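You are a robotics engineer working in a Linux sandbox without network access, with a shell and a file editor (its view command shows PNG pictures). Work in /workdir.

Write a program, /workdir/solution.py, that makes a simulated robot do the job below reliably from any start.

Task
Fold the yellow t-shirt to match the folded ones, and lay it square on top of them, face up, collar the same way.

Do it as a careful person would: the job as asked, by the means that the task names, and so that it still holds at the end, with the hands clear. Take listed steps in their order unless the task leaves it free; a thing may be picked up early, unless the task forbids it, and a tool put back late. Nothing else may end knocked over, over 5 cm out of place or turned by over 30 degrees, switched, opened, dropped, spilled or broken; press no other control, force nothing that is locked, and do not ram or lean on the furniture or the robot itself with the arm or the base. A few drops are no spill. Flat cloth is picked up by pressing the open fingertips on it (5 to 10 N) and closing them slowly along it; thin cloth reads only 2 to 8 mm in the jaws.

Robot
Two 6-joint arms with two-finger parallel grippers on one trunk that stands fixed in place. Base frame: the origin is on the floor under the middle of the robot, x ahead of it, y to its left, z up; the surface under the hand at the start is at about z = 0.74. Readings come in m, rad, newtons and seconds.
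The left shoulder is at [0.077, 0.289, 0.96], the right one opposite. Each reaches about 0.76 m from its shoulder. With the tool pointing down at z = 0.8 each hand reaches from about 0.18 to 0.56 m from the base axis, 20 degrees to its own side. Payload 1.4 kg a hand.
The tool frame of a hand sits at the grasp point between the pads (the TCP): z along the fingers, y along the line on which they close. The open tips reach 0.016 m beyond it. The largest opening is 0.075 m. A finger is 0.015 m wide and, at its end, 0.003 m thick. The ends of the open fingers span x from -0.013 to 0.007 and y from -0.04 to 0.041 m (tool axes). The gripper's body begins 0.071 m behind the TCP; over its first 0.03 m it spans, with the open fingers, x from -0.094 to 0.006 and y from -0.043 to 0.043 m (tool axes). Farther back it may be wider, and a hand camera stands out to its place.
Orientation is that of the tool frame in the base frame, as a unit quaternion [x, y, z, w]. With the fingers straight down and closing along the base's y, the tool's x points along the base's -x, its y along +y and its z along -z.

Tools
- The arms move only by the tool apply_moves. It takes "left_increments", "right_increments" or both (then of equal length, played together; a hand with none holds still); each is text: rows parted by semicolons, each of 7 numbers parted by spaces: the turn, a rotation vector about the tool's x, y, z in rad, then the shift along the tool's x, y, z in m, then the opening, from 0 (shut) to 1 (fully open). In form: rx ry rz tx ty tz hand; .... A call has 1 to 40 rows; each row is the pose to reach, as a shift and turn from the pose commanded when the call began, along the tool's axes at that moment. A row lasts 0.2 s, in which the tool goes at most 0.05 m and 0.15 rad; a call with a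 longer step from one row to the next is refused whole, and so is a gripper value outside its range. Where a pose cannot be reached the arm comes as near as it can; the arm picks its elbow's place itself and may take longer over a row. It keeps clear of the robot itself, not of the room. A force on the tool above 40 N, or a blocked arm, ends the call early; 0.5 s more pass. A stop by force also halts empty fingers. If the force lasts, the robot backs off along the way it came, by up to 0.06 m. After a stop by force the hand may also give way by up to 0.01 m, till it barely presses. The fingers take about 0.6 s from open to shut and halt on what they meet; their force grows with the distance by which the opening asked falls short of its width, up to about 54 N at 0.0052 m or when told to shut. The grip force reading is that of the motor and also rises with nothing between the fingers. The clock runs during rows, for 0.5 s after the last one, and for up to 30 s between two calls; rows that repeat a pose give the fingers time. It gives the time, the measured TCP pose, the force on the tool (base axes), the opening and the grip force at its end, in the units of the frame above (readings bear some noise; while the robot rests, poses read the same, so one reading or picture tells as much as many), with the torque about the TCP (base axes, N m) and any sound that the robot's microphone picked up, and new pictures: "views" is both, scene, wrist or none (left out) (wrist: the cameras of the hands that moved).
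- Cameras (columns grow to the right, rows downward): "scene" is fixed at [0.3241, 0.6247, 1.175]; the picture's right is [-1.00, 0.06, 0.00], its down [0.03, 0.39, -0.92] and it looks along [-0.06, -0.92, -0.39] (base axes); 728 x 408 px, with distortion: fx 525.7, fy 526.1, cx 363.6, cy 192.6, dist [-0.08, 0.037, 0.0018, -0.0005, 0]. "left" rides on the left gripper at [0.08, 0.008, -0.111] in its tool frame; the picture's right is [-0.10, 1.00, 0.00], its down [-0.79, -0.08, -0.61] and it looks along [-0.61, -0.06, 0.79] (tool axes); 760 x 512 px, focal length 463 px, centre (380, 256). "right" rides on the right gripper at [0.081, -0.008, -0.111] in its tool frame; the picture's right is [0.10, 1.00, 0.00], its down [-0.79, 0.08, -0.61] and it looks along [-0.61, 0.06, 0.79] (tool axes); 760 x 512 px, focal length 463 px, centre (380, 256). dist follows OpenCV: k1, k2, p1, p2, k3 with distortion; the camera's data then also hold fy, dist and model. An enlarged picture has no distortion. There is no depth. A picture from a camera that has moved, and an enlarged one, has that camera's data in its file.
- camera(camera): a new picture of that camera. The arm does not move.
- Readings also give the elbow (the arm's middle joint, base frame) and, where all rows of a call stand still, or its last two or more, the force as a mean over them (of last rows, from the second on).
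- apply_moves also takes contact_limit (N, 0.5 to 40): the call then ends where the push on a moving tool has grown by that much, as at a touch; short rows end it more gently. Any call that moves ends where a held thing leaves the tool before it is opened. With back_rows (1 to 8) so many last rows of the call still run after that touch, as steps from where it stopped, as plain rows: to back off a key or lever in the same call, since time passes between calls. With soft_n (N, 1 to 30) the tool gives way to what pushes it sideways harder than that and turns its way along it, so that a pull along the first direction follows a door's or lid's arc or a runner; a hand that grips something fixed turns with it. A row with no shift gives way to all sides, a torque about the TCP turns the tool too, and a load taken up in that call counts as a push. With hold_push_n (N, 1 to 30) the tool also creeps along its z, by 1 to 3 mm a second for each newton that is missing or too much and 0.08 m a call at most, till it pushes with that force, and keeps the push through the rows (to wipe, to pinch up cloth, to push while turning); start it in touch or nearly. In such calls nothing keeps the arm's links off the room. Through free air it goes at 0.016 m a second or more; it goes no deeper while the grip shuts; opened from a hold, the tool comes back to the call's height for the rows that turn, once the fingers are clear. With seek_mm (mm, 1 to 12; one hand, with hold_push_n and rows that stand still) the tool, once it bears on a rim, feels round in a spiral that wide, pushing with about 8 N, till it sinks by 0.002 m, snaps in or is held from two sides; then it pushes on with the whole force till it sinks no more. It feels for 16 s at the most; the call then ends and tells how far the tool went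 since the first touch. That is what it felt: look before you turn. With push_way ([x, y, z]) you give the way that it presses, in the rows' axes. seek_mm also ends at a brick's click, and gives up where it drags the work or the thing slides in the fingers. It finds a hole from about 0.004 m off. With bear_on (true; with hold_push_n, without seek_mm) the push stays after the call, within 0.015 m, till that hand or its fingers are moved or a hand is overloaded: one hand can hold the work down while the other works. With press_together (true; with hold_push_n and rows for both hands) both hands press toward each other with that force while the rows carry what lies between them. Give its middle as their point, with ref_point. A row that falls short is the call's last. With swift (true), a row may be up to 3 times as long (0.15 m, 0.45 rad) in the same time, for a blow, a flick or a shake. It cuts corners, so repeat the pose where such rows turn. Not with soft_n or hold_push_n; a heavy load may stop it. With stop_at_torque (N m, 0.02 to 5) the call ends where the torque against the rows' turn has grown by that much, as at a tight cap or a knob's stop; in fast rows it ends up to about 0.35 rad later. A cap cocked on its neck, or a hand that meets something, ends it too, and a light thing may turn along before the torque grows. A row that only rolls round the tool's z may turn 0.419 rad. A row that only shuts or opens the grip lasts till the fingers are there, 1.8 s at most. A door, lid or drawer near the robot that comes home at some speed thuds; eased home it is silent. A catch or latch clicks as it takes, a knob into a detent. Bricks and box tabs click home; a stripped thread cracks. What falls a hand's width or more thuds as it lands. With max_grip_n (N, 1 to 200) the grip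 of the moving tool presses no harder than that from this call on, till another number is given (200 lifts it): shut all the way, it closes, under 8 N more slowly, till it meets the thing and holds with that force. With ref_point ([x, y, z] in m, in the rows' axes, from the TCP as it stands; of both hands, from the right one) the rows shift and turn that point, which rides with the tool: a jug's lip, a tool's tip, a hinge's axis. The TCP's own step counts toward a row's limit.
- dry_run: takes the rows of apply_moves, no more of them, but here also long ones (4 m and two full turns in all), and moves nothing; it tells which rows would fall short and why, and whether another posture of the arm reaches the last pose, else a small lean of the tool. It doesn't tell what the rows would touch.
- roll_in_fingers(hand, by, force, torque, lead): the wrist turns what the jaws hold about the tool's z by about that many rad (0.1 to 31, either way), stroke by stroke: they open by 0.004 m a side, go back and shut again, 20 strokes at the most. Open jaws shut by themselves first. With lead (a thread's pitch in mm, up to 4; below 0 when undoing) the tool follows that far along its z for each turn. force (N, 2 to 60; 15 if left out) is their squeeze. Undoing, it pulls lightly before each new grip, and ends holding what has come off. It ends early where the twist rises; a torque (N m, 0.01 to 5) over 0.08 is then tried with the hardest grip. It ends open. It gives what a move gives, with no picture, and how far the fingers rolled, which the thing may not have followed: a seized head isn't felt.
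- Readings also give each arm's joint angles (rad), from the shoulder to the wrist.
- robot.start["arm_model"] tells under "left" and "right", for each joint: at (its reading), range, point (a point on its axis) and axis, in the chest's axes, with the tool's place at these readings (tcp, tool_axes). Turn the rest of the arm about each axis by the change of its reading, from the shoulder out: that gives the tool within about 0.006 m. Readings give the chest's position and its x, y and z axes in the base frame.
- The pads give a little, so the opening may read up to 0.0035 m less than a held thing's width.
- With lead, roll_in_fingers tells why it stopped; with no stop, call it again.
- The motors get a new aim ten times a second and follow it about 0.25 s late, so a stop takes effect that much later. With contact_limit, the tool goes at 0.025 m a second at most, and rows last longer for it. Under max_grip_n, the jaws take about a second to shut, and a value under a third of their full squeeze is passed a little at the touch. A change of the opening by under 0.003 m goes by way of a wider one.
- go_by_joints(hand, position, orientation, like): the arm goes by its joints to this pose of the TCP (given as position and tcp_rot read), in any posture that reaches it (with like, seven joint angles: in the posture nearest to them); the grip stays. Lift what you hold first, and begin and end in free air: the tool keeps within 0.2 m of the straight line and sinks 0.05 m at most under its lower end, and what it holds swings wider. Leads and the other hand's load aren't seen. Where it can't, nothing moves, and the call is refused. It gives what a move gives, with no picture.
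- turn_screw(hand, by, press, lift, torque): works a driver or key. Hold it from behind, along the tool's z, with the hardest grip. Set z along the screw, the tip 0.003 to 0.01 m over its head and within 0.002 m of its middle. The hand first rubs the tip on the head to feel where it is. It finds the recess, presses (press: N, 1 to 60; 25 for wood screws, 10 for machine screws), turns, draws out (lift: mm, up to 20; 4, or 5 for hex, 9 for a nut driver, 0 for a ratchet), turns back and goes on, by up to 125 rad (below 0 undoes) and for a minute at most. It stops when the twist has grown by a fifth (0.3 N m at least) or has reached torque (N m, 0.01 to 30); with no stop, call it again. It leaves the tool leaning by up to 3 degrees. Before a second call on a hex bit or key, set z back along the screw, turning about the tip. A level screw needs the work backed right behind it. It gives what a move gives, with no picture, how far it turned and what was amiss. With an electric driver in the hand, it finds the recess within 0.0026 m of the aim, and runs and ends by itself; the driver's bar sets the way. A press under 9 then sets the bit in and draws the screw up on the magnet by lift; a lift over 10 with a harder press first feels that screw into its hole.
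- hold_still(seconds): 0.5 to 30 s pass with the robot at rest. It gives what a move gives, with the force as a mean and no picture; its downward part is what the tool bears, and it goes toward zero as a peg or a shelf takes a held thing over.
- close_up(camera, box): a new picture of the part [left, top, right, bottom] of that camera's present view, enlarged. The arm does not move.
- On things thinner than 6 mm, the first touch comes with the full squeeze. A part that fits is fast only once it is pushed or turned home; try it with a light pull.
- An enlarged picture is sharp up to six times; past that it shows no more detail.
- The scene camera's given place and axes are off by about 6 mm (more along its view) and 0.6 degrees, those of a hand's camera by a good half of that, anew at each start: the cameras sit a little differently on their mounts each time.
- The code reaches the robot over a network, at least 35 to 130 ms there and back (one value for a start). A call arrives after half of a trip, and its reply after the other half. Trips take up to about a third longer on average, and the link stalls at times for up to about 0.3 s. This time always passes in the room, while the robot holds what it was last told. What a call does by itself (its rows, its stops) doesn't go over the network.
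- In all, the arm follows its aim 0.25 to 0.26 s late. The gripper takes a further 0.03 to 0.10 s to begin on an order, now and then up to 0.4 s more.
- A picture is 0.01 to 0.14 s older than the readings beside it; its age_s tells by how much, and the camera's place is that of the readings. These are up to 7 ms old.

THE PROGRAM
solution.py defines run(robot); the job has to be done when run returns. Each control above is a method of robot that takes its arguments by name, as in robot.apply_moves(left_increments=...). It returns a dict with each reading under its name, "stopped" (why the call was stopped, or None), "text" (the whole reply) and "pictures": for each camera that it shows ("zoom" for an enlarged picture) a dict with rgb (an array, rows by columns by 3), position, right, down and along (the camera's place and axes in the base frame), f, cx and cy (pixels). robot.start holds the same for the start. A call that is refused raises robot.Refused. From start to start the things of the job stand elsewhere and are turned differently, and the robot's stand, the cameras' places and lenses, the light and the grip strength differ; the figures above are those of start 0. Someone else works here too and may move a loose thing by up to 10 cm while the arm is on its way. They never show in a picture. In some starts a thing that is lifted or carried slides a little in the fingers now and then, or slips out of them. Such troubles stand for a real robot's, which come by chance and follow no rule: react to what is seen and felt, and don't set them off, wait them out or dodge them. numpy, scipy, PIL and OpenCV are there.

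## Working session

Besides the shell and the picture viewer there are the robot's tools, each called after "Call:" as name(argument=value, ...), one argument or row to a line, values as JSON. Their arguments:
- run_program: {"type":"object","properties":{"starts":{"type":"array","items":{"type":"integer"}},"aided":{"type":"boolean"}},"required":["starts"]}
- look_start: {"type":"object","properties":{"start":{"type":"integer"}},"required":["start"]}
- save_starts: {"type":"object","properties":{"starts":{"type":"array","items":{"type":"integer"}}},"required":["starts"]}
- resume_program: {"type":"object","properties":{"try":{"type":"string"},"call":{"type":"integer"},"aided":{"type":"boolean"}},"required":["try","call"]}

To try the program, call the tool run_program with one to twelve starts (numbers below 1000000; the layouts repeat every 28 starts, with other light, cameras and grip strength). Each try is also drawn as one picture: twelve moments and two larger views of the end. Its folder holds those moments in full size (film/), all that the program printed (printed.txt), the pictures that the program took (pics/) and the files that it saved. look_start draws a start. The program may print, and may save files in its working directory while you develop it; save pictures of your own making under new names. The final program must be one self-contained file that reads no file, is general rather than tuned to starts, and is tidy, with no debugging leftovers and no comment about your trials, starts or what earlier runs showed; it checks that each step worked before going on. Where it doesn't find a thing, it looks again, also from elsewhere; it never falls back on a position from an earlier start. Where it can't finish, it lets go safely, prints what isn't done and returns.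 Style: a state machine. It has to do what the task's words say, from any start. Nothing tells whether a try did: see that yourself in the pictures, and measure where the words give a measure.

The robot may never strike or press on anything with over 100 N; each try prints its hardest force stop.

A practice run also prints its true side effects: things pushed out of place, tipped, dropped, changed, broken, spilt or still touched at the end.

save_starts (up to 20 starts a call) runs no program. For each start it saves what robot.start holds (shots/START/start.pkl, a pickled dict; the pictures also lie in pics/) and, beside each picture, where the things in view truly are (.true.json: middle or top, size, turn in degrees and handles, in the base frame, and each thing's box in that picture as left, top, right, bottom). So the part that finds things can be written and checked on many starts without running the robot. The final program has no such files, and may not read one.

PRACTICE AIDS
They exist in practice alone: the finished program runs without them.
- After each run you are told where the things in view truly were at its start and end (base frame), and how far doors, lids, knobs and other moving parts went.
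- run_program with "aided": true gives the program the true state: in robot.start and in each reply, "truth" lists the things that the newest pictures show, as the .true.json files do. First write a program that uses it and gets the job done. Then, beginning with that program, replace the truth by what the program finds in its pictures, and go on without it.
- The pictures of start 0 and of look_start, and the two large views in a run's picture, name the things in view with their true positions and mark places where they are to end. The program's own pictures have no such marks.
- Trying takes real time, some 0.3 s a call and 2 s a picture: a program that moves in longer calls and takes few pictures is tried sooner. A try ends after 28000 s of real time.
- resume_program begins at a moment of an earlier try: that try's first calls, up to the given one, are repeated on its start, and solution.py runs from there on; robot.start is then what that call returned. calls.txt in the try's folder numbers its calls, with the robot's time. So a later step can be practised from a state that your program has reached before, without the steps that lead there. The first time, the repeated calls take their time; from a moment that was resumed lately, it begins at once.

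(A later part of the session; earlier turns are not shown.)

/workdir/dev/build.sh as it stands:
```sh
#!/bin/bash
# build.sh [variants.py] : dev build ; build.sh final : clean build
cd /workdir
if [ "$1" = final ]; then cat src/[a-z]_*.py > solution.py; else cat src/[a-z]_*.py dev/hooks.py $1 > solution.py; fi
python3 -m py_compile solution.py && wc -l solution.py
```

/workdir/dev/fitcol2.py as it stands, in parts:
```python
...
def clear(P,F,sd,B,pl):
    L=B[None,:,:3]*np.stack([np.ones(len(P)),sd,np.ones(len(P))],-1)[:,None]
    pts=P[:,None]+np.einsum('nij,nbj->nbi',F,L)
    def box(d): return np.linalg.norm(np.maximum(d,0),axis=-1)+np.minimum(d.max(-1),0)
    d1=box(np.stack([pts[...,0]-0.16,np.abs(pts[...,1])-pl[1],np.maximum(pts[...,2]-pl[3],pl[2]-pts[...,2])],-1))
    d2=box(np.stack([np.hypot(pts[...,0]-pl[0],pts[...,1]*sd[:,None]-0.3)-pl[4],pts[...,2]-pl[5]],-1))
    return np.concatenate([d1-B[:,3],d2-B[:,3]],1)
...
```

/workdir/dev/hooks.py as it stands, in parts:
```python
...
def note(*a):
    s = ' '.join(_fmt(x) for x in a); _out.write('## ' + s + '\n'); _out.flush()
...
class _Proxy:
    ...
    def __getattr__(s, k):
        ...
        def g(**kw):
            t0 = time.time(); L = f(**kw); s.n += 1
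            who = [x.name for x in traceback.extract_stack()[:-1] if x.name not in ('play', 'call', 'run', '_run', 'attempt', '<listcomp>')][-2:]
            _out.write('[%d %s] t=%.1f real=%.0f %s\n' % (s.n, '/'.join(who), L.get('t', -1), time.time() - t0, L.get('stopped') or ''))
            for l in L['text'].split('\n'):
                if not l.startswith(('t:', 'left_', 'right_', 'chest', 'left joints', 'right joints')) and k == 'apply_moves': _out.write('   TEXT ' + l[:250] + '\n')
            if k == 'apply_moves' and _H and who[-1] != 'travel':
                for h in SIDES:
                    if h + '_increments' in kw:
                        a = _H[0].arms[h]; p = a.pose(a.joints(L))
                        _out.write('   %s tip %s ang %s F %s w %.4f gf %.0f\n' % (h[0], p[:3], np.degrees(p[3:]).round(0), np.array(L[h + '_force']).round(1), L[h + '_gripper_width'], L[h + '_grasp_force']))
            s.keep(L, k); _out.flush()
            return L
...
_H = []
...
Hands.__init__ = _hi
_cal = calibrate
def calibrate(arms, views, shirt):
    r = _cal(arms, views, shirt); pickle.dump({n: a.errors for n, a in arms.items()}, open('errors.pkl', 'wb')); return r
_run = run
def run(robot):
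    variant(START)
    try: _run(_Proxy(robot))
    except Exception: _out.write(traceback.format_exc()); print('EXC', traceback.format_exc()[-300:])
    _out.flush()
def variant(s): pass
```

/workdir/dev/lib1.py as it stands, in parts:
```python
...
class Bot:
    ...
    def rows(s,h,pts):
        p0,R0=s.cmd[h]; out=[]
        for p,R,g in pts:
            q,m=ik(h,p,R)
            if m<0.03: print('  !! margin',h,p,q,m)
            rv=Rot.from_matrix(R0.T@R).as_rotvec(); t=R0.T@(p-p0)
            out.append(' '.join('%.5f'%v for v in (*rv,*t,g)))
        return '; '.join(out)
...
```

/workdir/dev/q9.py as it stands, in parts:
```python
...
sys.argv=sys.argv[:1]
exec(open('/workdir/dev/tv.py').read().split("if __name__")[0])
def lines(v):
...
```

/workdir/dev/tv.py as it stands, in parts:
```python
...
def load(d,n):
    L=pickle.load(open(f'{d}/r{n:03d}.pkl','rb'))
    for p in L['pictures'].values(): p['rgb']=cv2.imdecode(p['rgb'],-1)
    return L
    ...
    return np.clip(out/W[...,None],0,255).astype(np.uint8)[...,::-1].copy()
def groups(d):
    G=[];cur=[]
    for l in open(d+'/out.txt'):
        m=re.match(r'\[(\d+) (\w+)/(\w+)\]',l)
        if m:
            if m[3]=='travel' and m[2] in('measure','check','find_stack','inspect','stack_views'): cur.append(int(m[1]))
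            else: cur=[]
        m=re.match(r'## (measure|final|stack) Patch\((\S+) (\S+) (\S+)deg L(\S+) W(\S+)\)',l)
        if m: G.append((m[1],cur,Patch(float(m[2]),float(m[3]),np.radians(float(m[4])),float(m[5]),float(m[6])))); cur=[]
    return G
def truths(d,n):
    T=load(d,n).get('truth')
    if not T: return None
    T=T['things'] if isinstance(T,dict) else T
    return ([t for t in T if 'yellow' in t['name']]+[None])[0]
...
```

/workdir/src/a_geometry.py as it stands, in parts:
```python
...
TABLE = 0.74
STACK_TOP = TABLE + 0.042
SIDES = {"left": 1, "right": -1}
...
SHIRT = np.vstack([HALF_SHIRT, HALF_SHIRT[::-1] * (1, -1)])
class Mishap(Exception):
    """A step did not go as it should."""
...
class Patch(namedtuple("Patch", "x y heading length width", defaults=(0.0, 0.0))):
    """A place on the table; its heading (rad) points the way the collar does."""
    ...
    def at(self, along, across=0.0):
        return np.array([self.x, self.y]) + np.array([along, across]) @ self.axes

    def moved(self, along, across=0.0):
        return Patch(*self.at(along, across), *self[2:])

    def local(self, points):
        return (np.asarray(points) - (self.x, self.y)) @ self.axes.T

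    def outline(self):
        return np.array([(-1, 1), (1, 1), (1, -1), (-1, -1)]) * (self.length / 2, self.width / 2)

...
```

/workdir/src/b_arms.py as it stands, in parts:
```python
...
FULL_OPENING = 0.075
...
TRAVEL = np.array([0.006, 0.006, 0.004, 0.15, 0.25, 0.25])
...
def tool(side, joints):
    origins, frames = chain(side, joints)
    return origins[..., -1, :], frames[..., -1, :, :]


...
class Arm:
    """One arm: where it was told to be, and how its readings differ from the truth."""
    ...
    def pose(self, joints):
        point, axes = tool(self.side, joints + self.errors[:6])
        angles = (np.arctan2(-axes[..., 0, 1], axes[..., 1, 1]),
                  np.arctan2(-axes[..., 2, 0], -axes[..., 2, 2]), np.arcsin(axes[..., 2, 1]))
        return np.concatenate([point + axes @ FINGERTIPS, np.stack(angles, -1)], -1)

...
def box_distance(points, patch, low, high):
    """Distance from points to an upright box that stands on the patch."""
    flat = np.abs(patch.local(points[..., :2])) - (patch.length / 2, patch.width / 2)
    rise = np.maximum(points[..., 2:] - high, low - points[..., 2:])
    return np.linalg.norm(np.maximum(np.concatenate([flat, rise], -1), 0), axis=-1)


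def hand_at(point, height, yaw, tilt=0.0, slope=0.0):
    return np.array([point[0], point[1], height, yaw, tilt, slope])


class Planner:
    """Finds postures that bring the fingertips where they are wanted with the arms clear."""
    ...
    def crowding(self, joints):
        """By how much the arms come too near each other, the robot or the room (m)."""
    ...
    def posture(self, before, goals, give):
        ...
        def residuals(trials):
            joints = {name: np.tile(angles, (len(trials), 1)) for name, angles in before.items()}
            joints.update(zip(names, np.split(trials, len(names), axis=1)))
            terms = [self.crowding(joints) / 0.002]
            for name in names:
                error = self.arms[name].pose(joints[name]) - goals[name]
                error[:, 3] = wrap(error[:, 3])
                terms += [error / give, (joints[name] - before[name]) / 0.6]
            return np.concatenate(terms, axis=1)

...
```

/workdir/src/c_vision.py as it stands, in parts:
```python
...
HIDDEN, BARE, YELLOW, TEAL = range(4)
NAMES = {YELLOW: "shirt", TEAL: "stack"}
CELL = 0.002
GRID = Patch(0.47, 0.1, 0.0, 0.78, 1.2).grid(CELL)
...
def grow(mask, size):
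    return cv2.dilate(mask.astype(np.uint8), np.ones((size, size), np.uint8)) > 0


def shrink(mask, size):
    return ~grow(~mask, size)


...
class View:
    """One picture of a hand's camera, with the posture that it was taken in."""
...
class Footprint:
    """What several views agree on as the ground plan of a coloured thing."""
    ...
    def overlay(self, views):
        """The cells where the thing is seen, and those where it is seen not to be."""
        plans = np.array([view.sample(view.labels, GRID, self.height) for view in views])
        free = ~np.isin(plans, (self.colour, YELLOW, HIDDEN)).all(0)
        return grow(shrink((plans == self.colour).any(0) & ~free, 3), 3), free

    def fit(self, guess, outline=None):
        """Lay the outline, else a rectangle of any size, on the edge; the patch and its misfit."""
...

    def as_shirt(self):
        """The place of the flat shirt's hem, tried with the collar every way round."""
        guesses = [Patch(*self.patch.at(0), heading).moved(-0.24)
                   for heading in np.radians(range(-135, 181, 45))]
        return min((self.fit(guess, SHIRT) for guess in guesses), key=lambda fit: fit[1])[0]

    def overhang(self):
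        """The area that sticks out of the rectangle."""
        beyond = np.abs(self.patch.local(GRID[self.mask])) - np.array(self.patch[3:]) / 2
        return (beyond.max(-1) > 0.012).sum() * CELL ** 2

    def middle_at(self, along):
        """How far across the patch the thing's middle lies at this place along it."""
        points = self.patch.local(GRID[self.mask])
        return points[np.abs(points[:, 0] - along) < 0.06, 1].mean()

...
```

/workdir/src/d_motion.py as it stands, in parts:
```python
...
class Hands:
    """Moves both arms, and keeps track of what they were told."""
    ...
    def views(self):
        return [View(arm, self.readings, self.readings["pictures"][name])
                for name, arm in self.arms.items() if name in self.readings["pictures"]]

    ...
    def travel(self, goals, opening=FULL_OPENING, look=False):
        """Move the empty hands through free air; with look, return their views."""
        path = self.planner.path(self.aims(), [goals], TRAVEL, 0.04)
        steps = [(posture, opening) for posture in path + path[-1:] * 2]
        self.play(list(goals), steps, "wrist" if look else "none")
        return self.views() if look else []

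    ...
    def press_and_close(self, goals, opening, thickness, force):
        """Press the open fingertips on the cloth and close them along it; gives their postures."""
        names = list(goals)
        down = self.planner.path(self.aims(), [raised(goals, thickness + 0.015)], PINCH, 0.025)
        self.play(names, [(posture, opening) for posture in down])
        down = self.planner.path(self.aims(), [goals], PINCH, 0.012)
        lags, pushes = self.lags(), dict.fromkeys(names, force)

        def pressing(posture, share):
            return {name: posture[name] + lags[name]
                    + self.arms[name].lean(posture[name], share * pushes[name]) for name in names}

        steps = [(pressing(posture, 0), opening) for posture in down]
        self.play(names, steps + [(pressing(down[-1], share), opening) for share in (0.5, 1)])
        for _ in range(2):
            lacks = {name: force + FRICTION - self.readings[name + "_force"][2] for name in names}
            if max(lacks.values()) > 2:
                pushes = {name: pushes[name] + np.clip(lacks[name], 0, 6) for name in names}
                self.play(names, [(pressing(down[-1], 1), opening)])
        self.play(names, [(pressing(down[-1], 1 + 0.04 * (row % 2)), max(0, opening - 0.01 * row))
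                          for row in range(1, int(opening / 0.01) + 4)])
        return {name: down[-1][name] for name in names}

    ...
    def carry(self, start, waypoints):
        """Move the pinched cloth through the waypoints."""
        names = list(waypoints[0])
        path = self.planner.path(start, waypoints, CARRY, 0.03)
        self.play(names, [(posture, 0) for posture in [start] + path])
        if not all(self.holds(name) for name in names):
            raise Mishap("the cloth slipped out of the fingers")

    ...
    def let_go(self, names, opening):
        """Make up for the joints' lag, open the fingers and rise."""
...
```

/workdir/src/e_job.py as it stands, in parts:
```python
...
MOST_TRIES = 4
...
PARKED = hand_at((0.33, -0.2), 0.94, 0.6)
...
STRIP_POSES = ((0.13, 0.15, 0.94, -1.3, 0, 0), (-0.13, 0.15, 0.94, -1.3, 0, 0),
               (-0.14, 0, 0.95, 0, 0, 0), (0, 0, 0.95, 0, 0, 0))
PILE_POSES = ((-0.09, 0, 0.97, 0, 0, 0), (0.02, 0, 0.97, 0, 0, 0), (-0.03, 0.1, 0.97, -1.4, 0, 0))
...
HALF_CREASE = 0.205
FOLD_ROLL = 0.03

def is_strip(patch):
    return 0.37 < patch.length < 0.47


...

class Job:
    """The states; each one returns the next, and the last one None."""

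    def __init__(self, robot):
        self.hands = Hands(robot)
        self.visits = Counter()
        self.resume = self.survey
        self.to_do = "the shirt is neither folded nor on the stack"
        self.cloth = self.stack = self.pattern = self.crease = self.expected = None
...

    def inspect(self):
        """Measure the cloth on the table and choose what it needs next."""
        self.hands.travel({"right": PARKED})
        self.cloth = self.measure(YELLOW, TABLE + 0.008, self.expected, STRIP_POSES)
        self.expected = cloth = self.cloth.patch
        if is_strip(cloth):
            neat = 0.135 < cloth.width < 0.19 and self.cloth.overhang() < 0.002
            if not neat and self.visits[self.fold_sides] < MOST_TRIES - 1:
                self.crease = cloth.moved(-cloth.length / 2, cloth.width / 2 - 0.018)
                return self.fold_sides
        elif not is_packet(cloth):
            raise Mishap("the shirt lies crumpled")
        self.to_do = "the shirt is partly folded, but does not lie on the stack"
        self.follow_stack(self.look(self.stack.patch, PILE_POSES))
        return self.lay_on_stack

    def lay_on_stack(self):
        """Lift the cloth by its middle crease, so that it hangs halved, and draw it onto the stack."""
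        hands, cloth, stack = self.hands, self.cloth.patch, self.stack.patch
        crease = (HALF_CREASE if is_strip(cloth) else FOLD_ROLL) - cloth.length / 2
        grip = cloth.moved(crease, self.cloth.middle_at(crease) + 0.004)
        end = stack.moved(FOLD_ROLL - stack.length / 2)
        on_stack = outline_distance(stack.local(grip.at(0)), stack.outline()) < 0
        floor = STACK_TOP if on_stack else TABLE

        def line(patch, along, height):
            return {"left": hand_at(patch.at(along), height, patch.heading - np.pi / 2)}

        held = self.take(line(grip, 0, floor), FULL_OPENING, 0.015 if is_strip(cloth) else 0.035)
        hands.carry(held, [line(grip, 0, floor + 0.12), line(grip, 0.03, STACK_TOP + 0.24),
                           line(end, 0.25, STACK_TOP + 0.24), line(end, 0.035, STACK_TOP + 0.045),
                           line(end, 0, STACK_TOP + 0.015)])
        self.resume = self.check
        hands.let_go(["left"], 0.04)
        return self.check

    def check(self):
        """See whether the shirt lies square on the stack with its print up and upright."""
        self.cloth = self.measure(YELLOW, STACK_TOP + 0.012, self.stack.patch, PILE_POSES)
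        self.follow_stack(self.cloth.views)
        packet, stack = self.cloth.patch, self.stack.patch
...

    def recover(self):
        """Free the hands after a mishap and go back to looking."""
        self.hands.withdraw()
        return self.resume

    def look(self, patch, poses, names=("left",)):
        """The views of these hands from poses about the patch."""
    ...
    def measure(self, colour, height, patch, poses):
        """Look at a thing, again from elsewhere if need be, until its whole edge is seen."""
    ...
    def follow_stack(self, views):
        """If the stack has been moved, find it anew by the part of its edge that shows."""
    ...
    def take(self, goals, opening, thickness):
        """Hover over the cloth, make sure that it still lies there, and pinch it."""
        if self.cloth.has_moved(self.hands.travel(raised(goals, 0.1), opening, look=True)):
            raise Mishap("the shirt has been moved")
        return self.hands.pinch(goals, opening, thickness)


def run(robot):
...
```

```bash
cd /workdir && python3 - <<'EOF'
p='src/e_job.py'; s=open(p).read()
a=s.index('    def inspect(self):'); b=s.index('    def recover(self):')
s=s[:a]+'''    def inspect(self):
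        """Measure the cloth on the table and choose what it needs next."""
        self.hands.travel({"right": PARKED})
        self.cloth = self.measure(YELLOW, TABLE + 0.008, self.expected, STRIP_POSES)
        self.expected = cloth = self.cloth.patch
        if is_long(cloth) and cloth.width > 0.3:
            return self.survey
        neat = 0.135 < cloth.width < 0.19 and self.cloth.overhang() < 0.002
        if is_long(cloth) and not neat and self.visits[self.fold_sides] < MOST_TRIES - 1:
            self.crease = cloth.moved(-cloth.length / 2, cloth.width / 2 - 0.018)
            return self.fold_sides
        if not (is_narrow(cloth) and (is_long(cloth) or is_halved(cloth))):
            raise Mishap("the shirt lies crumpled")
        self.to_do = "the shirt is partly folded, but does not lie on the stack"
        self.follow_stack(self.look(self.stack.patch, PILE_POSES))
        return self.lay_on_stack

    def lay_on_stack(self):
        """Lift the cloth by its cross crease, so that it hangs halved; draw it onto the stack."""
        hands, cloth, stack = self.hands, self.cloth.patch, self.stack.patch
        crease = (HALF_CREASE if is_long(cloth) else FOLD_ROLL) - cloth.length / 2
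        grip = cloth.moved(crease, self.cloth.middle_at(crease) + 0.004)
        end = stack.moved(FOLD_ROLL - stack.length / 2)
        floor = STACK_TOP if stack.covers(grip.at(0)) else TABLE

        def line(patch, along, height):
            return {"left": hand_at(patch.at(along), height, patch.heading - np.pi / 2)}

        held = self.take(line(grip, 0, floor), FULL_OPENING, 0.015 if is_long(cloth) else 0.035)
        hands.carry(held, [line(grip, 0, floor + 0.12), line(grip, 0.03, STACK_TOP + 0.24),
                           line(end, 0.25, STACK_TOP + 0.24), line(end, 0.035, STACK_TOP + 0.045),
                           line(end, 0, STACK_TOP + 0.015)])
        hands.let_go(["left"], 0.04)
        return self.check

    def check(self):
        """See whether the shirt lies square on the stack with its print up and upright."""
        self.cloth = self.measure(YELLOW, STACK_TOP + 0.012, self.stack.patch, PILE_POSES)
        self.follow_stack(self.cloth.views)
        self.expected = cloth = self.cloth.patch
        stack = self.stack.patch
        if not (is_narrow(cloth) and is_halved(cloth) and stack.covers(cloth.at(0))):
            self.to_do = "the shirt does not lie folded on the stack"
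            return self.inspect
        offset = np.linalg.norm(cloth.at(0) - stack.at(0))
        if offset > 0.03 or abs(cloth.heading - stack.heading) > np.radians(12):
            self.to_do = "the folded shirt does not lie square on the stack"
            return self.lay_on_stack
        if likeness(self.pattern, self.cloth.views, stack, STACK_TOP + 0.028) < 0.3:
            self.to_do = "the shirt on the stack does not show its front smooth and upright"
            return self.lay_on_stack
        return None

'''+s[b:]
a=s.index('def is_strip'); b=s.index('class Job')
s=s[:a]+'''def is_long(cloth):
    return 0.37 < cloth.length < 0.47


def is_halved(cloth):
    return 0.16 < cloth.length < 0.26


def is_narrow(cloth):
    return 0.13 < cloth.width < 0.215


'''+s[b:]
open(p,'w').write(s)
p='src/a_geometry.py'; s=open(p).read()
s=s.replace('''    def outline(self):''','''    def beyond(self, points):
        """How far the points lie outside the patch, along and across it."""
        return np.abs(self.local(points)) - (self.length / 2, self.width / 2)

    def covers(self, point):
        return self.beyond(point).max() < 0

    def outline(self):''')
open(p,'w').write(s)
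p='src/b_arms.py'; s=open(p).read()
s=s.replace("flat = np.abs(patch.local(points[..., :2])) - (patch.length / 2, patch.width / 2)","flat = patch.beyond(points[..., :2])")
open(p,'w').write(s)
p='src/c_vision.py'; s=open(p).read()
s=s.replace('''        beyond = np.abs(self.patch.local(GRID[self.mask])) - np.array(self.patch[3:]) / 2
        return (beyond.max(-1) > 0.012).sum() * CELL ** 2''','''        return (self.patch.beyond(GRID[self.mask]).max(-1) > 0.012).sum() * CELL ** 2''')
open(p,'w').write(s)
p='src/d_motion.py'; s=open(p).read()
s=s.replace('''        return [View(arm, self.readings, self.readings["pictures"][name])
                for name, arm in self.arms.items() if name in self.readings["pictures"]]''','''        pictures = self.readings.get("pictures") or {}
        return [View(arm, self.readings, pictures[name])
                for name, arm in self.arms.items() if name in pictures]''')
s=s.replace('''        lags, pushes = self.lags(), dict.fromkeys(names, force)
''','''        for name in names:
            if np.linalg.norm((self.arms[name].pose(down[-1][name]) - goals[name])[:3]) > 0.02:
                raise Mishap(f"the {name} hand does not reach the cloth")
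        lags, pushes = self.lags(), dict.fromkeys(names, force)
''')
open(p,'w').write(s)

p='dev/hooks.py'; s=open(p).read()
s=s.replace("('play', 'call', 'run', '_run', 'attempt', '<listcomp>')","('play', 'call', 'run', '_run', 'attempt', '<listcomp>', 'logged', 'pinch', 'take')")
s=s.replace('''_cal = calibrate
def calibrate(arms, views, shirt):
    r = _cal(arms, views, shirt); pickle.dump({n: a.errors for n, a in arms.items()}, open('errors.pkl', 'wb')); return r
''','''_cal = calibrate
def calibrate(arms, views, shirt):
    r = _cal(arms, views, shirt); pickle.dump({n: a.errors for n, a in arms.items()}, open('errors.pkl', 'wb'))
    note('shirt', r, *[np.r_[np.degrees(a.errors[:6]), a.errors[6:9] * 1000].round(1) for a in arms.values()]); return r
_vinit = View.__init__
def _vi(s, arm, readings, picture): _vinit(s, arm, readings, picture); s.n = getattr(_H[0].robot, 'n', 0)
View.__init__ = _vi
_measure = Job.measure
def logged(s, colour, height, patch, poses):
    f = _measure(s, colour, height, patch, poses); p = f.patch
    kind = 'stack' if colour == TEAL else 'final' if height > STACK_TOP else 'measure'
    if kind == 'final': S = s.stack.patch; p = Patch(*S.local(p.at(0)), p.heading - S.heading, p.length, p.width)
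    note(kind, p, 'over %.1f' % (f.overhang() * 1e4), 'calls', sorted({v.n for v in f.views})); return f
Job.measure = logged
_moved = Footprint.has_moved
def _mv(s, views):
    found, free = s.overlay(views); r = _moved(s, views)
    note('moved?', NAMES[s.colour], r, '%.1f %.1f' % ((free & shrink(s.mask, 17)).sum() * 0.04, (found & s.free & ~grow(s.mask, 17)).sum() * 0.04)); return r
Footprint.has_moved = _mv
_like = likeness
def likeness(*a): r = _like(*a); note('likeness', float(r)); return r
_print = print
def print(*a): note('PRINT', *a); _print(*a)
''')
open(p,'w').write(s)

p='dev/tv.py'; s=open(p).read()
a=s.index('def groups'); b=s.index('def truths')
s=s[:a]+'''def groups(d):
    G=[]
    for l in open(d+'/out.txt'):
        m=re.match(r'## (measure|final|stack) Patch\\((\\S+) (\\S+) (\\S+)deg L(\\S+) W(\\S+)\\).*calls (.*)',l)
        if m: G.append((m[1],eval(m[7]),Patch(float(m[2]),float(m[3]),np.radians(float(m[4])),float(m[5]),float(m[6]))))
    return G
'''+s[b:]
open(p,'w').write(s)
EOF
cat > dev/sim.py <<'EOF'
"""sim.py [fault] layouts : offline logic/feasibility test with a scripted cloth and a flat renderer"""
import sys,pickle,time,glob,os,traceback
exec(''.join(open(f).read() for f in sorted(glob.glob('/workdir/src/[a-z]_*.py'))))
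np.set_printoptions(precision=3,suppress=True,linewidth=200)
TR=pickle.load(open('/workdir/dev/truth.pkl','rb'))
if os.environ.get('V'): exec(open(os.environ['V']).read())
FAULT=os.environ.get('F','')
INK=np.zeros((160,160),np.uint8); cv2.circle(INK,(75,85),24,1,2); cv2.circle(INK,(60,55),10,1,2); cv2.line(INK,(50,70),(110,110),1,2); cv2.ellipse(INK,(80,180),(55,50),0,0,360,1,2)
def inside(pts,poly):
    m=cv2.fillPoly(np.zeros((1000,1600),np.uint8),[((poly+(0,0.8))*1000)[:,::-1].astype(np.int32)],1)
    q=((pts+(0,0.8))*1000).astype(np.float32); return cv2.remap(m,q[...,1],q[...,0],cv2.INTER_NEAREST,borderValue=0)>0
class R:
    class Refused(Exception): pass
    def __init__(s,n):
        L=pickle.load(open(f'/workdir/shots/{n}/start.pkl','rb')); s.mount={}
        for h in SIDES:
            v=View(Arm(h,L),L,L['pictures'][h]); s.mount[h]=(v.place,v.axes)
        sh=Patch(*TR[n][0]); s.stack=Patch(*TR[n][1][:3],0.205,0.174); s.cloth=(sh,SHIRT,sh.moved(0.305),TABLE+0.003); s.L=L; s.calls=0; s.held={}; s.once=set()
        L['pictures']={h:s.render(h,Arm(h,L).aim) for h in SIDES}; s.start=L
    def render(s,h,q):
        p,A=tool(SIDES[h],q); c=p+A@s.mount[h][0]; C=A@s.mount[h][1]
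        u,v=np.meshgrid(np.arange(760)+.5-380,np.arange(512)+.5-256); d=np.stack([u/463,v/463,0*u+1],-1)@C.T
        hit=lambda z: c[:2]+d[...,:2]*((z-c[2])/np.minimum(d[...,2],-1e-3))[...,None]
        im=np.zeros((512,760,3),np.uint8); im[:]=(150,110,80)
        im[inside(hit(STACK_TOP-0.008),s.stack.outline()@s.stack.axes+s.stack.at(0))]=(60,160,160)
        if s.cloth:
            pa,poly,chest,z=s.cloth; pts=hit(z); m=inside(pts,poly@pa.axes+pa.at(0)); im[m]=(200,180,60)
            k=(chest.local(hit(z+(0.016 if z>STACK_TOP else 0)))*1000+80).astype(np.float32); im[m&(cv2.remap(INK,k[...,1],k[...,0],cv2.INTER_NEAREST,borderValue=0)>0)]=(150,135,45)
        im[420:]=(60,58,55)
        return dict(rgb=im,position=c,right=C[:,0],down=C[:,1],along=C[:,2],f=463,cx=380,cy=256)
    def dry_run(s,**k): return {'text':''}
    def go_by_joints(s,**k): L=dict(s.L); L['pictures']={}; return L
    def first(s,f):
        if f in FAULT.split(',') and f not in s.once: s.once.add(f); return True
def call(s,names,rows,views):
    r=s.robot; L=dict(s.readings); L['pictures']={}; r.calls+=1; stack=[x.name for x in traceback.extract_stack()]
    shift=lambda p,d: Patch(p.x+d[0],p.y+d[1],*p[2:])
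    if 'take' in stack and 'travel' in stack:
        if r.first('move1') or ('lay_on_stack' in stack and r.first('move2')): d=(-0.01,-0.07); r.cloth=(shift(r.cloth[0],d),r.cloth[1],shift(r.cloth[2],d),r.cloth[3])
        if 'lay_on_stack' in stack and r.first('move3'): r.stack=shift(r.stack,(0.03,0.05))
    if 'inspect' in stack and r.first('move4'): r.stack=shift(r.stack,(0.07,0.07))
    if r.calls==3 and r.first('move0'): d=(0.02,0.07); r.cloth=(shift(r.cloth[0],d),r.cloth[1],shift(r.cloth[2],d),r.cloth[3])
    for n in names:
        s.arms[n].aim=q=rows[-1][0][n]; L[n+'_joint angles']=np.r_[q[:2],0,q[2:]]; L[n+'_gripper_width']=rows[-1][1] or 0.004; L[n+'_force']=[0,0,10]
        if rows[-1][1]==0 and n=='right' and (r.first('miss') or 'never' in FAULT): L[n+'_gripper_width']=0
        if views!='none': L['pictures'][n]=r.render(n,q)
    if 'let_go' in stack:
        P={n:Patch(*s.arms[n].pose(rows[0][0][n])[[0,1,3]]) for n in names}
        if len(names)==2:
            d=P['left'].at(0)-P['right'].at(0); w=0.22 if r.first('wide') else 0.16; p=Patch(*P['right'].at(0),np.arctan2(d[1],d[0]),0.42,w).moved(0.19,0.008-w/2); r.cloth=(p,p.outline(),p.moved(0.09),TABLE+0.008)
        else:
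            p=Patch(*P['left'].at(0),P['left'].heading+np.pi/2,0.205,0.165).moved(0.08,0.05 if r.first('off') else 0); r.cloth=(p,p.outline(),p,STACK_TOP+0.012)
    s.readings=r.L=L
    if 'carry' in stack and 'lay_on_stack' in stack and r.first('slip'):
        L['left_gripper_width']=0; p=Patch(0.45,0.12,0.2,0.21,0.17); r.cloth=(p,p.outline(),p,TABLE+0.008); raise Mishap('slipped')
Hands.call=call
REP=[]; _path=Planner.path
def path(s,start,wp,give,stride):
    worst=[0,0,0,0]; _post=Planner.posture
    def post(s,before,goals,give):
        r=_post(s,before,goals,give); e=[s.arms[n].pose(r[n])-goals[n] for n in goals]
        worst[0]=max(worst[0],s.crowding(r).max()*1000); worst[1]=max(worst[1],max(np.linalg.norm(x[:3]) for x in e)*1000)
        worst[2]=max(worst[2],max(np.degrees(np.abs(x[3:]).max()) for x in e)); worst[3]=max(worst[3],max(np.degrees(np.abs(r[n]-before[n]).max()) for n in goals)); return r
    Planner.posture=post; p=_path(s,start,wp,give,stride); Planner.posture=_post
    REP.append(('/'.join(x.name for x in traceback.extract_stack()[2:-1] if x.name not in('attempt','g')),len(p),*worst,give is TRAVEL)); return p
Planner.path=path
SEQ=[]
for k in 'survey fold_sides inspect lay_on_stack check recover'.split():
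    def w(f):
        def g(s): SEQ.append(f.__name__); return f(s)
        g.__name__=f.__name__; return g
    setattr(Job,k,w(getattr(Job,k)))
for n in map(int,sys.argv[1:] or range(28)):
    REP.clear(); SEQ.clear(); t=time.time(); r=R(n%28)
    if 'variant' in globals(): variant(n)
    run(r)
    print(n,'%.0fs'%(time.time()-t),'calls',r.calls,'rows',sum(x[1] for x in REP),' '.join(SEQ),'off',r.stack.local(r.cloth[0].at(0)),'\n   ','; '.join('%s c%.0f p%.0f a%.0f j%.0f'%(x[0],*x[2:6]) for x in REP if x[2]>4 or x[3]>(30 if x[6] else 3) or x[4]>32 or x[5]>25),flush=True)
EOF
export OMP_NUM_THREADS=1; time python3 dev/sim.py 0 14 27
```

```text
Done: the shirt lies folded on the stack.
0 30s calls 31 rows 279 survey fold_sides inspect lay_on_stack check off [ 0.007 -0.001] 
    fold_sides/carry c0 p0 a35 j9
Done: the shirt lies folded on the stack.
14 31s calls 31 rows 273 survey fold_sides inspect lay_on_stack check off [ 0.007 -0.   ] 
    fold_sides/carry c0 p0 a34 j25
Done: the shirt lies folded on the stack.
27 32s calls 31 rows 280 survey fold_sides inspect lay_on_stack check off [ 0.008 -0.001] 
    fold_sides/carry c0 p0 a38 j14; lay_on_stack/carry c0 p0 a33 j11
real	1m34.924s
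user	1m33.110s
sys	0m0.900s
```

```bash
cd /workdir && export OMP_NUM_THREADS=1; cat > dev/q10.py <<'EOF'
import sys,time
sys.argv=sys.argv[:1]
exec(open('/workdir/dev/tv.py').read().split("if __name__")[0])
np.set_printoptions(precision=3,suppress=True)
ds=sorted(glob.glob('/workdir/runs/01[256]_*'))
for n,L in [(n,pickle.load(open(f'/workdir/shots/{n}/start.pkl','rb'))) for n in range(28)]+[(int(d.split('start')[1]),load(d,0)) for d in ds]:
    arms={h:Arm(h,L) for h in SIDES}; V=[View(arms[h],L,L['pictures'][h]) for h in SIDES]; t=time.time()
    f=Footprint(V,YELLOW,TABLE); s=f.as_shirt(); T=TR[n%28][0]
    fits=sorted((round(f.fit(Patch(*f.patch.at(0),h).moved(-0.24),SHIRT)[1]*1000,1),int(np.degrees(f.fit(Patch(*f.patch.at(0),h).moved(-0.24),SHIRT)[0].heading))) for h in np.radians(range(-135,181,45)))
    try: c=calibrate(arms,V,s); c=np.r_[(np.array(c[:2])-T[:2])*1000,np.degrees(c[2]-T[2])].round()
    except Mishap as e: c=e
    print(n,np.r_[(np.array(s[:2])-T[:2])*1000,np.degrees(s[2]-T[2])].round(),c,fits[:4],'%.1fs'%(time.time()-t))
EOF
python3 dev/q10.py
```

```text
0 [-9. -2.  1.] [-7.  1. -0.] [(np.float64(3.8), 3), (np.float64(3.8), 3), (np.float64(25.8), 146), (np.float64(27.4), 161)] 4.3s
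1 [ -5. -13.   1.] [-12.  -4.   2.] [(np.float64(12.5), 3), (np.float64(12.5), 3), (np.float64(45.1), 186), (np.float64(47.2), -116)] 5.9s
2 [-9.  2.  1.] [-8.  2. -1.] [(np.float64(11.0), 8), (np.float64(11.0), 8), (np.float64(42.4), 169), (np.float64(45.9), 104)] 5.7s
3 [-0.  1. -1.] [-2. -3.  0.] [(np.float64(2.8), 3), (np.float64(2.8), 3), (np.float64(35.8), 165), (np.float64(38.3), -132)] 4.2s
4 [ 3. -9.  2.] [-6.  5.  1.] [(np.float64(6.6), 5), (np.float64(6.6), 5), (np.float64(29.3), -144), (np.float64(29.3), 215)] 4.5s
5 [ 16. -23.   2.] [-18.   2.  -0.] [(np.float64(11.3), 9), (np.float64(11.3), 9), (np.float64(32.3), 150), (np.float64(35.6), 161)] 4.1s
6 [-19. -23.   3.] [-3. -4.  0.] [(np.float64(27.9), 11), (np.float64(27.9), 11), (np.float64(27.9), 11), (np.float64(43.9), 171)] 6.2s
7 [-17.  -4.  -1.] [-9. -5.  0.] [(np.float64(8.6), 4), (np.float64(8.6), 4), (np.float64(8.6), 4), (np.float64(39.9), -149)] 4.8s
8 [  2. -17.   1.] [-4. -1.  2.] [(np.float64(13.1), 2), (np.float64(13.1), 2), (np.float64(13.1), 2), (np.float64(39.2), 188)] 4.6s
9 [-23.  55.  -5.] [ 3.  4. -1.] [(np.float64(37.5), -5), (np.float64(37.5), -5), (np.float64(37.5), -5), (np.float64(42.4), 182)] 5.9s
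10 [ 4. -1. -1.] [-6.  0. -0.] [(np.float64(3.3), 5), (np.float64(32.1), 147), (np.float64(37.1), 170), (np.float64(39.8), -57)] 3.9s
11 [ 0. -1. -0.] [-8. -2.  1.] [(np.float64(2.4), 2), (np.float64(2.4), 2), (np.float64(2.4), 2), (np.float64(28.1), 186)] 3.3s
12 [ 3.  6. -1.] [-4.  3. -2.] [(np.float64(7.0), 2), (np.float64(7.0), 2), (np.float64(7.0), 2), (np.float64(26.1), 178)] 3.9s
13 [ 12. -18.   4.] [-13.  -0.   1.] [(np.float64(10.1), 10), (np.float64(10.1), 10), (np.float64(10.1), 10), (np.float64(32.1), 150)] 3.3s
14 [-7. 21. -1.] [-7.  6. -2.] [(np.float64(8.2), 4), (np.float64(8.2), 4), (np.float64(8.2), 4), (np.float64(30.2), -149)] 4.1s
15 [-2. -2. -0.] [-6.  3. -2.] [(np.float64(6.3), 4), (np.float64(6.3), 4), (np.float64(6.3), 4), (np.float64(30.1), 167)] 3.6s
16 [  4. -16.   3.] [-5. -3.  1.] [(np.float64(8.1), 6), (np.float64(8.1), 6), (np.float64(37.1), 145), (np.float64(39.4), 165)] 3.7s
17 [-9.  7. -2.] [-9. -3.  2.] [(np.float64(10.5), -1), (np.float64(10.5), -1), (np.float64(10.5), -1), (np.float64(41.1), 207)] 4.0s
18 [-9.  2. -2.] [-16.  -1.   0.] [(np.float64(5.4), -2), (np.float64(5.4), -2), (np.float64(5.4), -2), (np.float64(36.2), -145)] 3.3s
19 [13.  7. -1.] [-14.  -2.  -0.] [(np.float64(5.2), 5), (np.float64(5.2), 5), (np.float64(5.2), 5), (np.float64(31.6), -135)] 3.1s
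20 [-9. -1.  3.] [-9.  7. -2.] [(np.float64(34.8), 7), (np.float64(34.8), 7), (np.float64(49.3), 142), (np.float64(49.3), 142)] 4.3s
21 [5. 6. 0.] [-3.  1. -2.] [(np.float64(15.5), 0), (np.float64(15.5), 0), (np.float64(15.5), 0), (np.float64(36.8), 181)] 4.8s
22 [ 0.  2. -0.] [-9. -3.  1.] [(np.float64(5.4), 0), (np.float64(5.4), 0), (np.float64(5.4), 0), (np.float64(29.7), 181)] 3.1s
23 [-4.  2.  2.] [-4. -1. -0.] [(np.float64(7.1), 5), (np.float64(7.1), 5), (np.float64(7.1), 5), (np.float64(34.0), 161)] 2.7s
24 [ 20. -11.   3.] [-8. -2.  2.] [(np.float64(6.1), 3), (np.float64(6.1), 3), (np.float64(30.6), 160), (np.float64(33.0), 176)] 4.1s
25 [-5.  2. -4.] [-9.  0. -0.] [(np.float64(12.0), 0), (np.float64(12.0), 0), (np.float64(12.0), 0), (np.float64(33.2), -149)] 3.6s
26 [-22. -19.  -5.] [ 4.  0. -2.] [(np.float64(25.9), -2), (np.float64(25.9), -2), (np.float64(46.8), -147), (np.float64(47.5), 192)] 3.6s
27 [-1.  3.  2.] [ 2. -1.  1.] [(np.float64(3.4), 4), (np.float64(3.4), 4), (np.float64(30.9), 159), (np.float64(30.9), 159)] 2.9s
1008 [-5. -3.  0.] [-7. -2.  0.] [(np.float64(13.1), 2), (np.float64(13.1), 2), (np.float64(13.1), 2), (np.float64(42.0), -156)] 4.2s
1009 [-1. -1. -2.] [-10.  -4.   2.] [(np.float64(12.2), 1), (np.float64(12.2), 1), (np.float64(12.2), 1), (np.float64(38.9), 183)] 4.3s
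1011 [ 4. -4. -1.] [-5. -2. -0.] [(np.float64(5.8), 3), (np.float64(5.8), 3), (np.float64(5.8), 3), (np.float64(35.6), -165)] 5.2s
1012 [ -4. -10.   0.] [-6.  3.  1.] [(np.float64(6.4), 4), (np.float64(6.4), 4), (np.float64(6.4), 4), (np.float64(31.8), -147)] 3.3s
1015 [-4.  1. -1.] [-10.  -1.   1.] [(np.float64(14.9), 4), (np.float64(14.9), 4), (np.float64(14.9), 4), (np.float64(45.3), 162)] 3.1s
1018 [ 8.  4. -2.] [-8. -0.  0.] [(np.float64(2.4), 4), (np.float64(2.4), 4), (np.float64(2.4), 4), (np.float64(25.8), 160)] 2.0s
1022 [ 5. 16.  0.] [-6.  2. -2.] [(np.float64(12.3), 5), (np.float64(12.3), 5), (np.float64(40.2), 188), (np.float64(41.0), -153)] 3.8s
1023 [-2. -7.  0.] [-6.  2. -1.] [(np.float64(6.3), 4), (np.float64(6.3), 4), (np.float64(6.3), 4), (np.float64(24.4), 178)] 3.2s
1024 [-6. -1.  2.] [-2.  2.  1.] [(np.float64(2.4), 5), (np.float64(2.4), 5), (np.float64(40.4), 159), (np.float64(46.0), 147)] 2.8s
1025 [-5.  5. -2.] [-6. -1.  1.] [(np.float64(7.5), -1), (np.float64(7.5), -1), (np.float64(7.5), -1), (np.float64(36.2), -154)] 3.3s
1028 [-11.   4.   2.] [-15.   9.  -2.] [(np.float64(17.2), 6), (np.float64(17.2), 6), (np.float64(24.3), 145), (np.float64(24.3), 145)] 2.7s
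1032 [20. -9.  1.] [-11.  -4.   1.] [(np.float64(6.6), 1), (np.float64(6.6), 1), (np.float64(35.0), 156), (np.float64(35.0), 156)] 2.8s
421 [ -0. -16.  -0.] [-9. -7.  2.] [(np.float64(8.5), 2), (np.float64(8.5), 2), (np.float64(8.5), 2), (np.float64(27.0), 166)] 2.8s
427 [-11.  -7.  -2.] [-7. -4.  0.] [(np.float64(15.7), 3), (np.float64(15.7), 3), (np.float64(15.7), 3), (np.float64(50.0), -146)] 3.4s
430 [ 5. -2. -2.] [-15.  -3.   0.] [(np.float64(3.7), 4), (np.float64(3.7), 4), (np.float64(40.6), 158), (np.float64(42.5), 73)] 2.4s
434 [-0. 15. -0.] [-8.  0. -2.] [(np.float64(4.3), 5), (np.float64(4.3), 5), (np.float64(20.5), 148), (np.float64(25.6), -149)] 2.1s
449 [ -8. -21.   2.] [-12.  -6.   2.] [(np.float64(9.7), 4), (np.float64(9.7), 4), (np.float64(37.3), 161), (np.float64(46.4), -137)] 2.8s
455 [-1.  4. -1.] [-9. -0.  0.] [(np.float64(18.6), 4), (np.float64(18.6), 4), (np.float64(18.6), 4), (np.float64(46.6), 161)] 2.7s
458 [ 9. -4. -1.] [-6. -4. -0.] [(np.float64(3.8), 5), (np.float64(3.8), 5), (np.float64(3.8), 5), (np.float64(34.3), 160)] 2.9s
462 [11. 12.  0.] [-10.  -1.  -2.] [(np.float64(11.3), 5), (np.float64(11.3), 5), (np.float64(29.0), 146), (np.float64(33.2), 159)] 2.4s
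477 [ -7. -25.   2.] [-12.  -7.   2.] [(np.float64(9.5), 4), (np.float64(9.5), 4), (np.float64(39.4), 161), (np.float64(39.4), 161)] 3.1s
483 [-15.   9.  -4.] [-8. -2.  1.] [(np.float64(10.0), 2), (np.float64(10.0), 2), (np.float64(10.0), 2), (np.float64(34.8), 189)] 2.9s
486 [ 4.  2. -2.] [-5. -2.  0.] [(np.float64(4.4), 4), (np.float64(4.4), 4), (np.float64(37.6), 161), (np.float64(38.3), -151)] 3.0s
490 [ 2. 31. -2.] [-4.  8. -1.] [(np.float64(5.2), 3), (np.float64(5.2), 3), (np.float64(5.2), 3), (np.float64(29.9), -161)] 2.7s
518 [12. 29. -2.] [-4.  8. -2.] [(np.float64(10.6), 3), (np.float64(10.6), 3), (np.float64(31.8), -149), (np.float64(33.8), 194)] 3.4s
519 [ 0. -4. -1.] [-6.  3. -1.] [(np.float64(1.1), 4), (np.float64(1.1), 4), (np.float64(36.2), 162), (np.float64(42.2), 140)] 3.7s
520 [-5. -6.  2.] [-2. -3.  1.] [(np.float64(4.1), 5), (np.float64(4.1), 5), (np.float64(4.1), 5), (np.float64(39.6), 165)] 3.5s
521 [-6.  1. -1.] [-10.  -5.   2.] [(np.float64(9.3), -1), (np.float64(9.3), -1), (np.float64(39.7), 209), (np.float64(40.5), -139)] 3.8s
522 [-10.   7.  -3.] [-10.  -1.   0.] [(np.float64(6.8), -3), (np.float64(6.8), -3), (np.float64(6.8), -3), (np.float64(27.0), -143)] 3.1s
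523 [ 7.  8. -1.] [-12.  -1.  -0.] [(np.float64(5.6), 5), (np.float64(5.6), 5), (np.float64(34.4), -136), (np.float64(37.9), 157)] 2.9s
524 [-33.  16.   3.] [-5.  4. -1.] [(np.float64(36.0), 7), (np.float64(36.0), 7), (np.float64(55.8), 149), (np.float64(56.8), 176)] 4.4s
525 [-15.  14.   0.] [-7.  6. -1.] [(np.float64(13.0), 0), (np.float64(13.0), 0), (np.float64(13.0), 0), (np.float64(34.7), 179)] 4.3s
526 [11. -0.  1.] [-6. -4.  1.] [(np.float64(2.5), 0), (np.float64(2.5), 0), (np.float64(2.5), 0), (np.float64(30.1), 190)] 3.3s
527 [-12.  -4.   2.] [-3. -1. -1.] [(np.float64(5.2), 5), (np.float64(5.2), 5), (np.float64(5.2), 5), (np.float64(33.2), -171)] 3.2s
528 [ 26. -13.   3.] [-6. -5.  2.] [(np.float64(4.4), 3), (np.float64(4.4), 3), (np.float64(32.3), -173), (np.float64(32.3), 186)] 3.2s
530 [-34. -15.  -4.] [-4.  2. -2.] [(np.float64(26.3), -1), (np.float64(26.3), -1), (np.float64(35.3), 179), (np.float64(45.1), -144)] 3.0s
```

```bash
cd /workdir && python3 - <<'EOF'
p='src/c_vision.py'; s=open(p).read()
a=s.index('    def as_shirt'); b=s.index('    def overhang')
s=s[:a]+'''    def as_shirt(self):
        """The middle of the flat shirt's hem, with the way that its collar points."""
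        guesses = [Patch(*self.patch.at(0), heading).moved(-0.24) for heading in (-0.7, 0, 0.7)]
        return min((self.fit(guess, SHIRT) for guess in guesses), key=lambda fit: fit[1])[0]

'''+s[b:]
open(p,'w').write(s)
EOF
cat > dev/v17.py <<'EOF'
def variant(s):
    if s % 3 == 0:
        _check = Job.check
        def check(self):
            r = _check(self)
            return self.lay_on_stack if r is None and self.visits[self.lay_on_stack] < 2 else r
        Job.check = check
EOF
export OMP_NUM_THREADS=1; (python3 dev/sim.py 1 2 3 4 5 6 7 8 9 10 11 12 13 > /tmp/s1.txt 2>&1 &  python3 dev/sim.py 15 16 17 18 19 20 21 22 23 24 25 26 > /tmp/s2.txt 2>&1; wait); cat /tmp/s1.txt /tmp/s2.txt | grep -v ^Done
```

```text
1 18s calls 31 rows 277 survey fold_sides inspect lay_on_stack check off [0.007 0.002] 
    fold_sides/carry c0 p0 a33 j13
2 21s calls 31 rows 282 survey fold_sides inspect lay_on_stack check off [ 0.008 -0.   ] 
    
3 16s calls 32 rows 280 survey fold_sides inspect lay_on_stack check off [ 0.007 -0.   ] 
    fold_sides/carry c0 p0 a32 j13; lay_on_stack/carry c3 p1 a42 j29
4 18s calls 31 rows 278 survey fold_sides inspect lay_on_stack check off [ 0.009 -0.001] 
    fold_sides/carry c1 p0 a34 j23
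5 17s calls 31 rows 275 survey fold_sides inspect lay_on_stack check off [ 0.008 -0.001] 
    fold_sides/carry c0 p0 a32 j11
6 20s calls 31 rows 280 survey fold_sides inspect lay_on_stack check off [ 0.008 -0.   ] 
    
7 16s calls 31 rows 275 survey fold_sides inspect lay_on_stack check off [0.007 0.01 ] 
    fold_sides/carry c0 p0 a33 j10
8 16s calls 31 rows 280 survey fold_sides inspect lay_on_stack check off [ 0.007 -0.   ] 
    fold_sides/carry c0 p0 a35 j12
9 16s calls 31 rows 281 survey fold_sides inspect lay_on_stack check off [ 0.007 -0.001] 
    fold_sides/carry c0 p0 a37 j10
10 16s calls 31 rows 278 survey fold_sides inspect lay_on_stack check off [ 0.007 -0.   ] 
    fold_sides/carry c0 p0 a33 j11
11 20s calls 31 rows 275 survey fold_sides inspect lay_on_stack check off [ 0.007 -0.   ] 
    
12 18s calls 31 rows 278 survey fold_sides inspect lay_on_stack check off [ 0.007 -0.001] 
    fold_sides/carry c0 p0 a32 j16
13 15s calls 31 rows 277 survey fold_sides inspect lay_on_stack check off [ 0.008 -0.   ] 
    fold_sides/carry c0 p0 a35 j11
15 19s calls 31 rows 284 survey fold_sides inspect lay_on_stack check off [ 0.007 -0.001] 
    
16 21s calls 31 rows 282 survey fold_sides inspect lay_on_stack check off [ 0.008 -0.002] 
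    fold_sides/carry c0 p0 a34 j9
17 17s calls 32 rows 282 survey fold_sides inspect lay_on_stack check off [ 0.008 -0.   ] 
    fold_sides/carry c0 p0 a36 j12; lay_on_stack/carry c3 p1 a44 j40
18 18s calls 31 rows 279 survey fold_sides inspect lay_on_stack check off [ 0.007 -0.001] 
    fold_sides/carry c0 p0 a38 j10
19 17s calls 31 rows 277 survey fold_sides inspect lay_on_stack check off [ 0.008 -0.001] 
    fold_sides/carry c0 p0 a33 j11
20 19s calls 31 rows 281 survey fold_sides inspect lay_on_stack check off [ 0.008 -0.001] 
    fold_sides/carry c0 p0 a33 j11
21 17s calls 31 rows 281 survey fold_sides inspect lay_on_stack check off [ 0.007 -0.001] 
    fold_sides/carry c0 p0 a37 j14
22 16s calls 31 rows 281 survey fold_sides inspect lay_on_stack check off [ 0.007 -0.001] 
    fold_sides/carry c0 p0 a36 j14
23 17s calls 31 rows 273 survey fold_sides inspect lay_on_stack check off [ 0.008 -0.001] 
    fold_sides/carry c0 p0 a34 j9
24 16s calls 31 rows 279 survey fold_sides inspect lay_on_stack check off [ 0.007 -0.001] 
    fold_sides/carry c0 p0 a38 j9; lay_on_stack/carry c0 p0 a35 j11
25 20s calls 31 rows 280 survey fold_sides inspect lay_on_stack check off [ 0.007 -0.   ] 
    fold_sides/carry c0 p0 a35 j24
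26 18s calls 31 rows 280 survey fold_sides inspect lay_on_stack check off [0.007 0.003] 
    fold_sides/carry c0 p0 a33 j18
```

```bash
cd /workdir && dev/build.sh dev/v17.py
```

```text
922 solution.py
```

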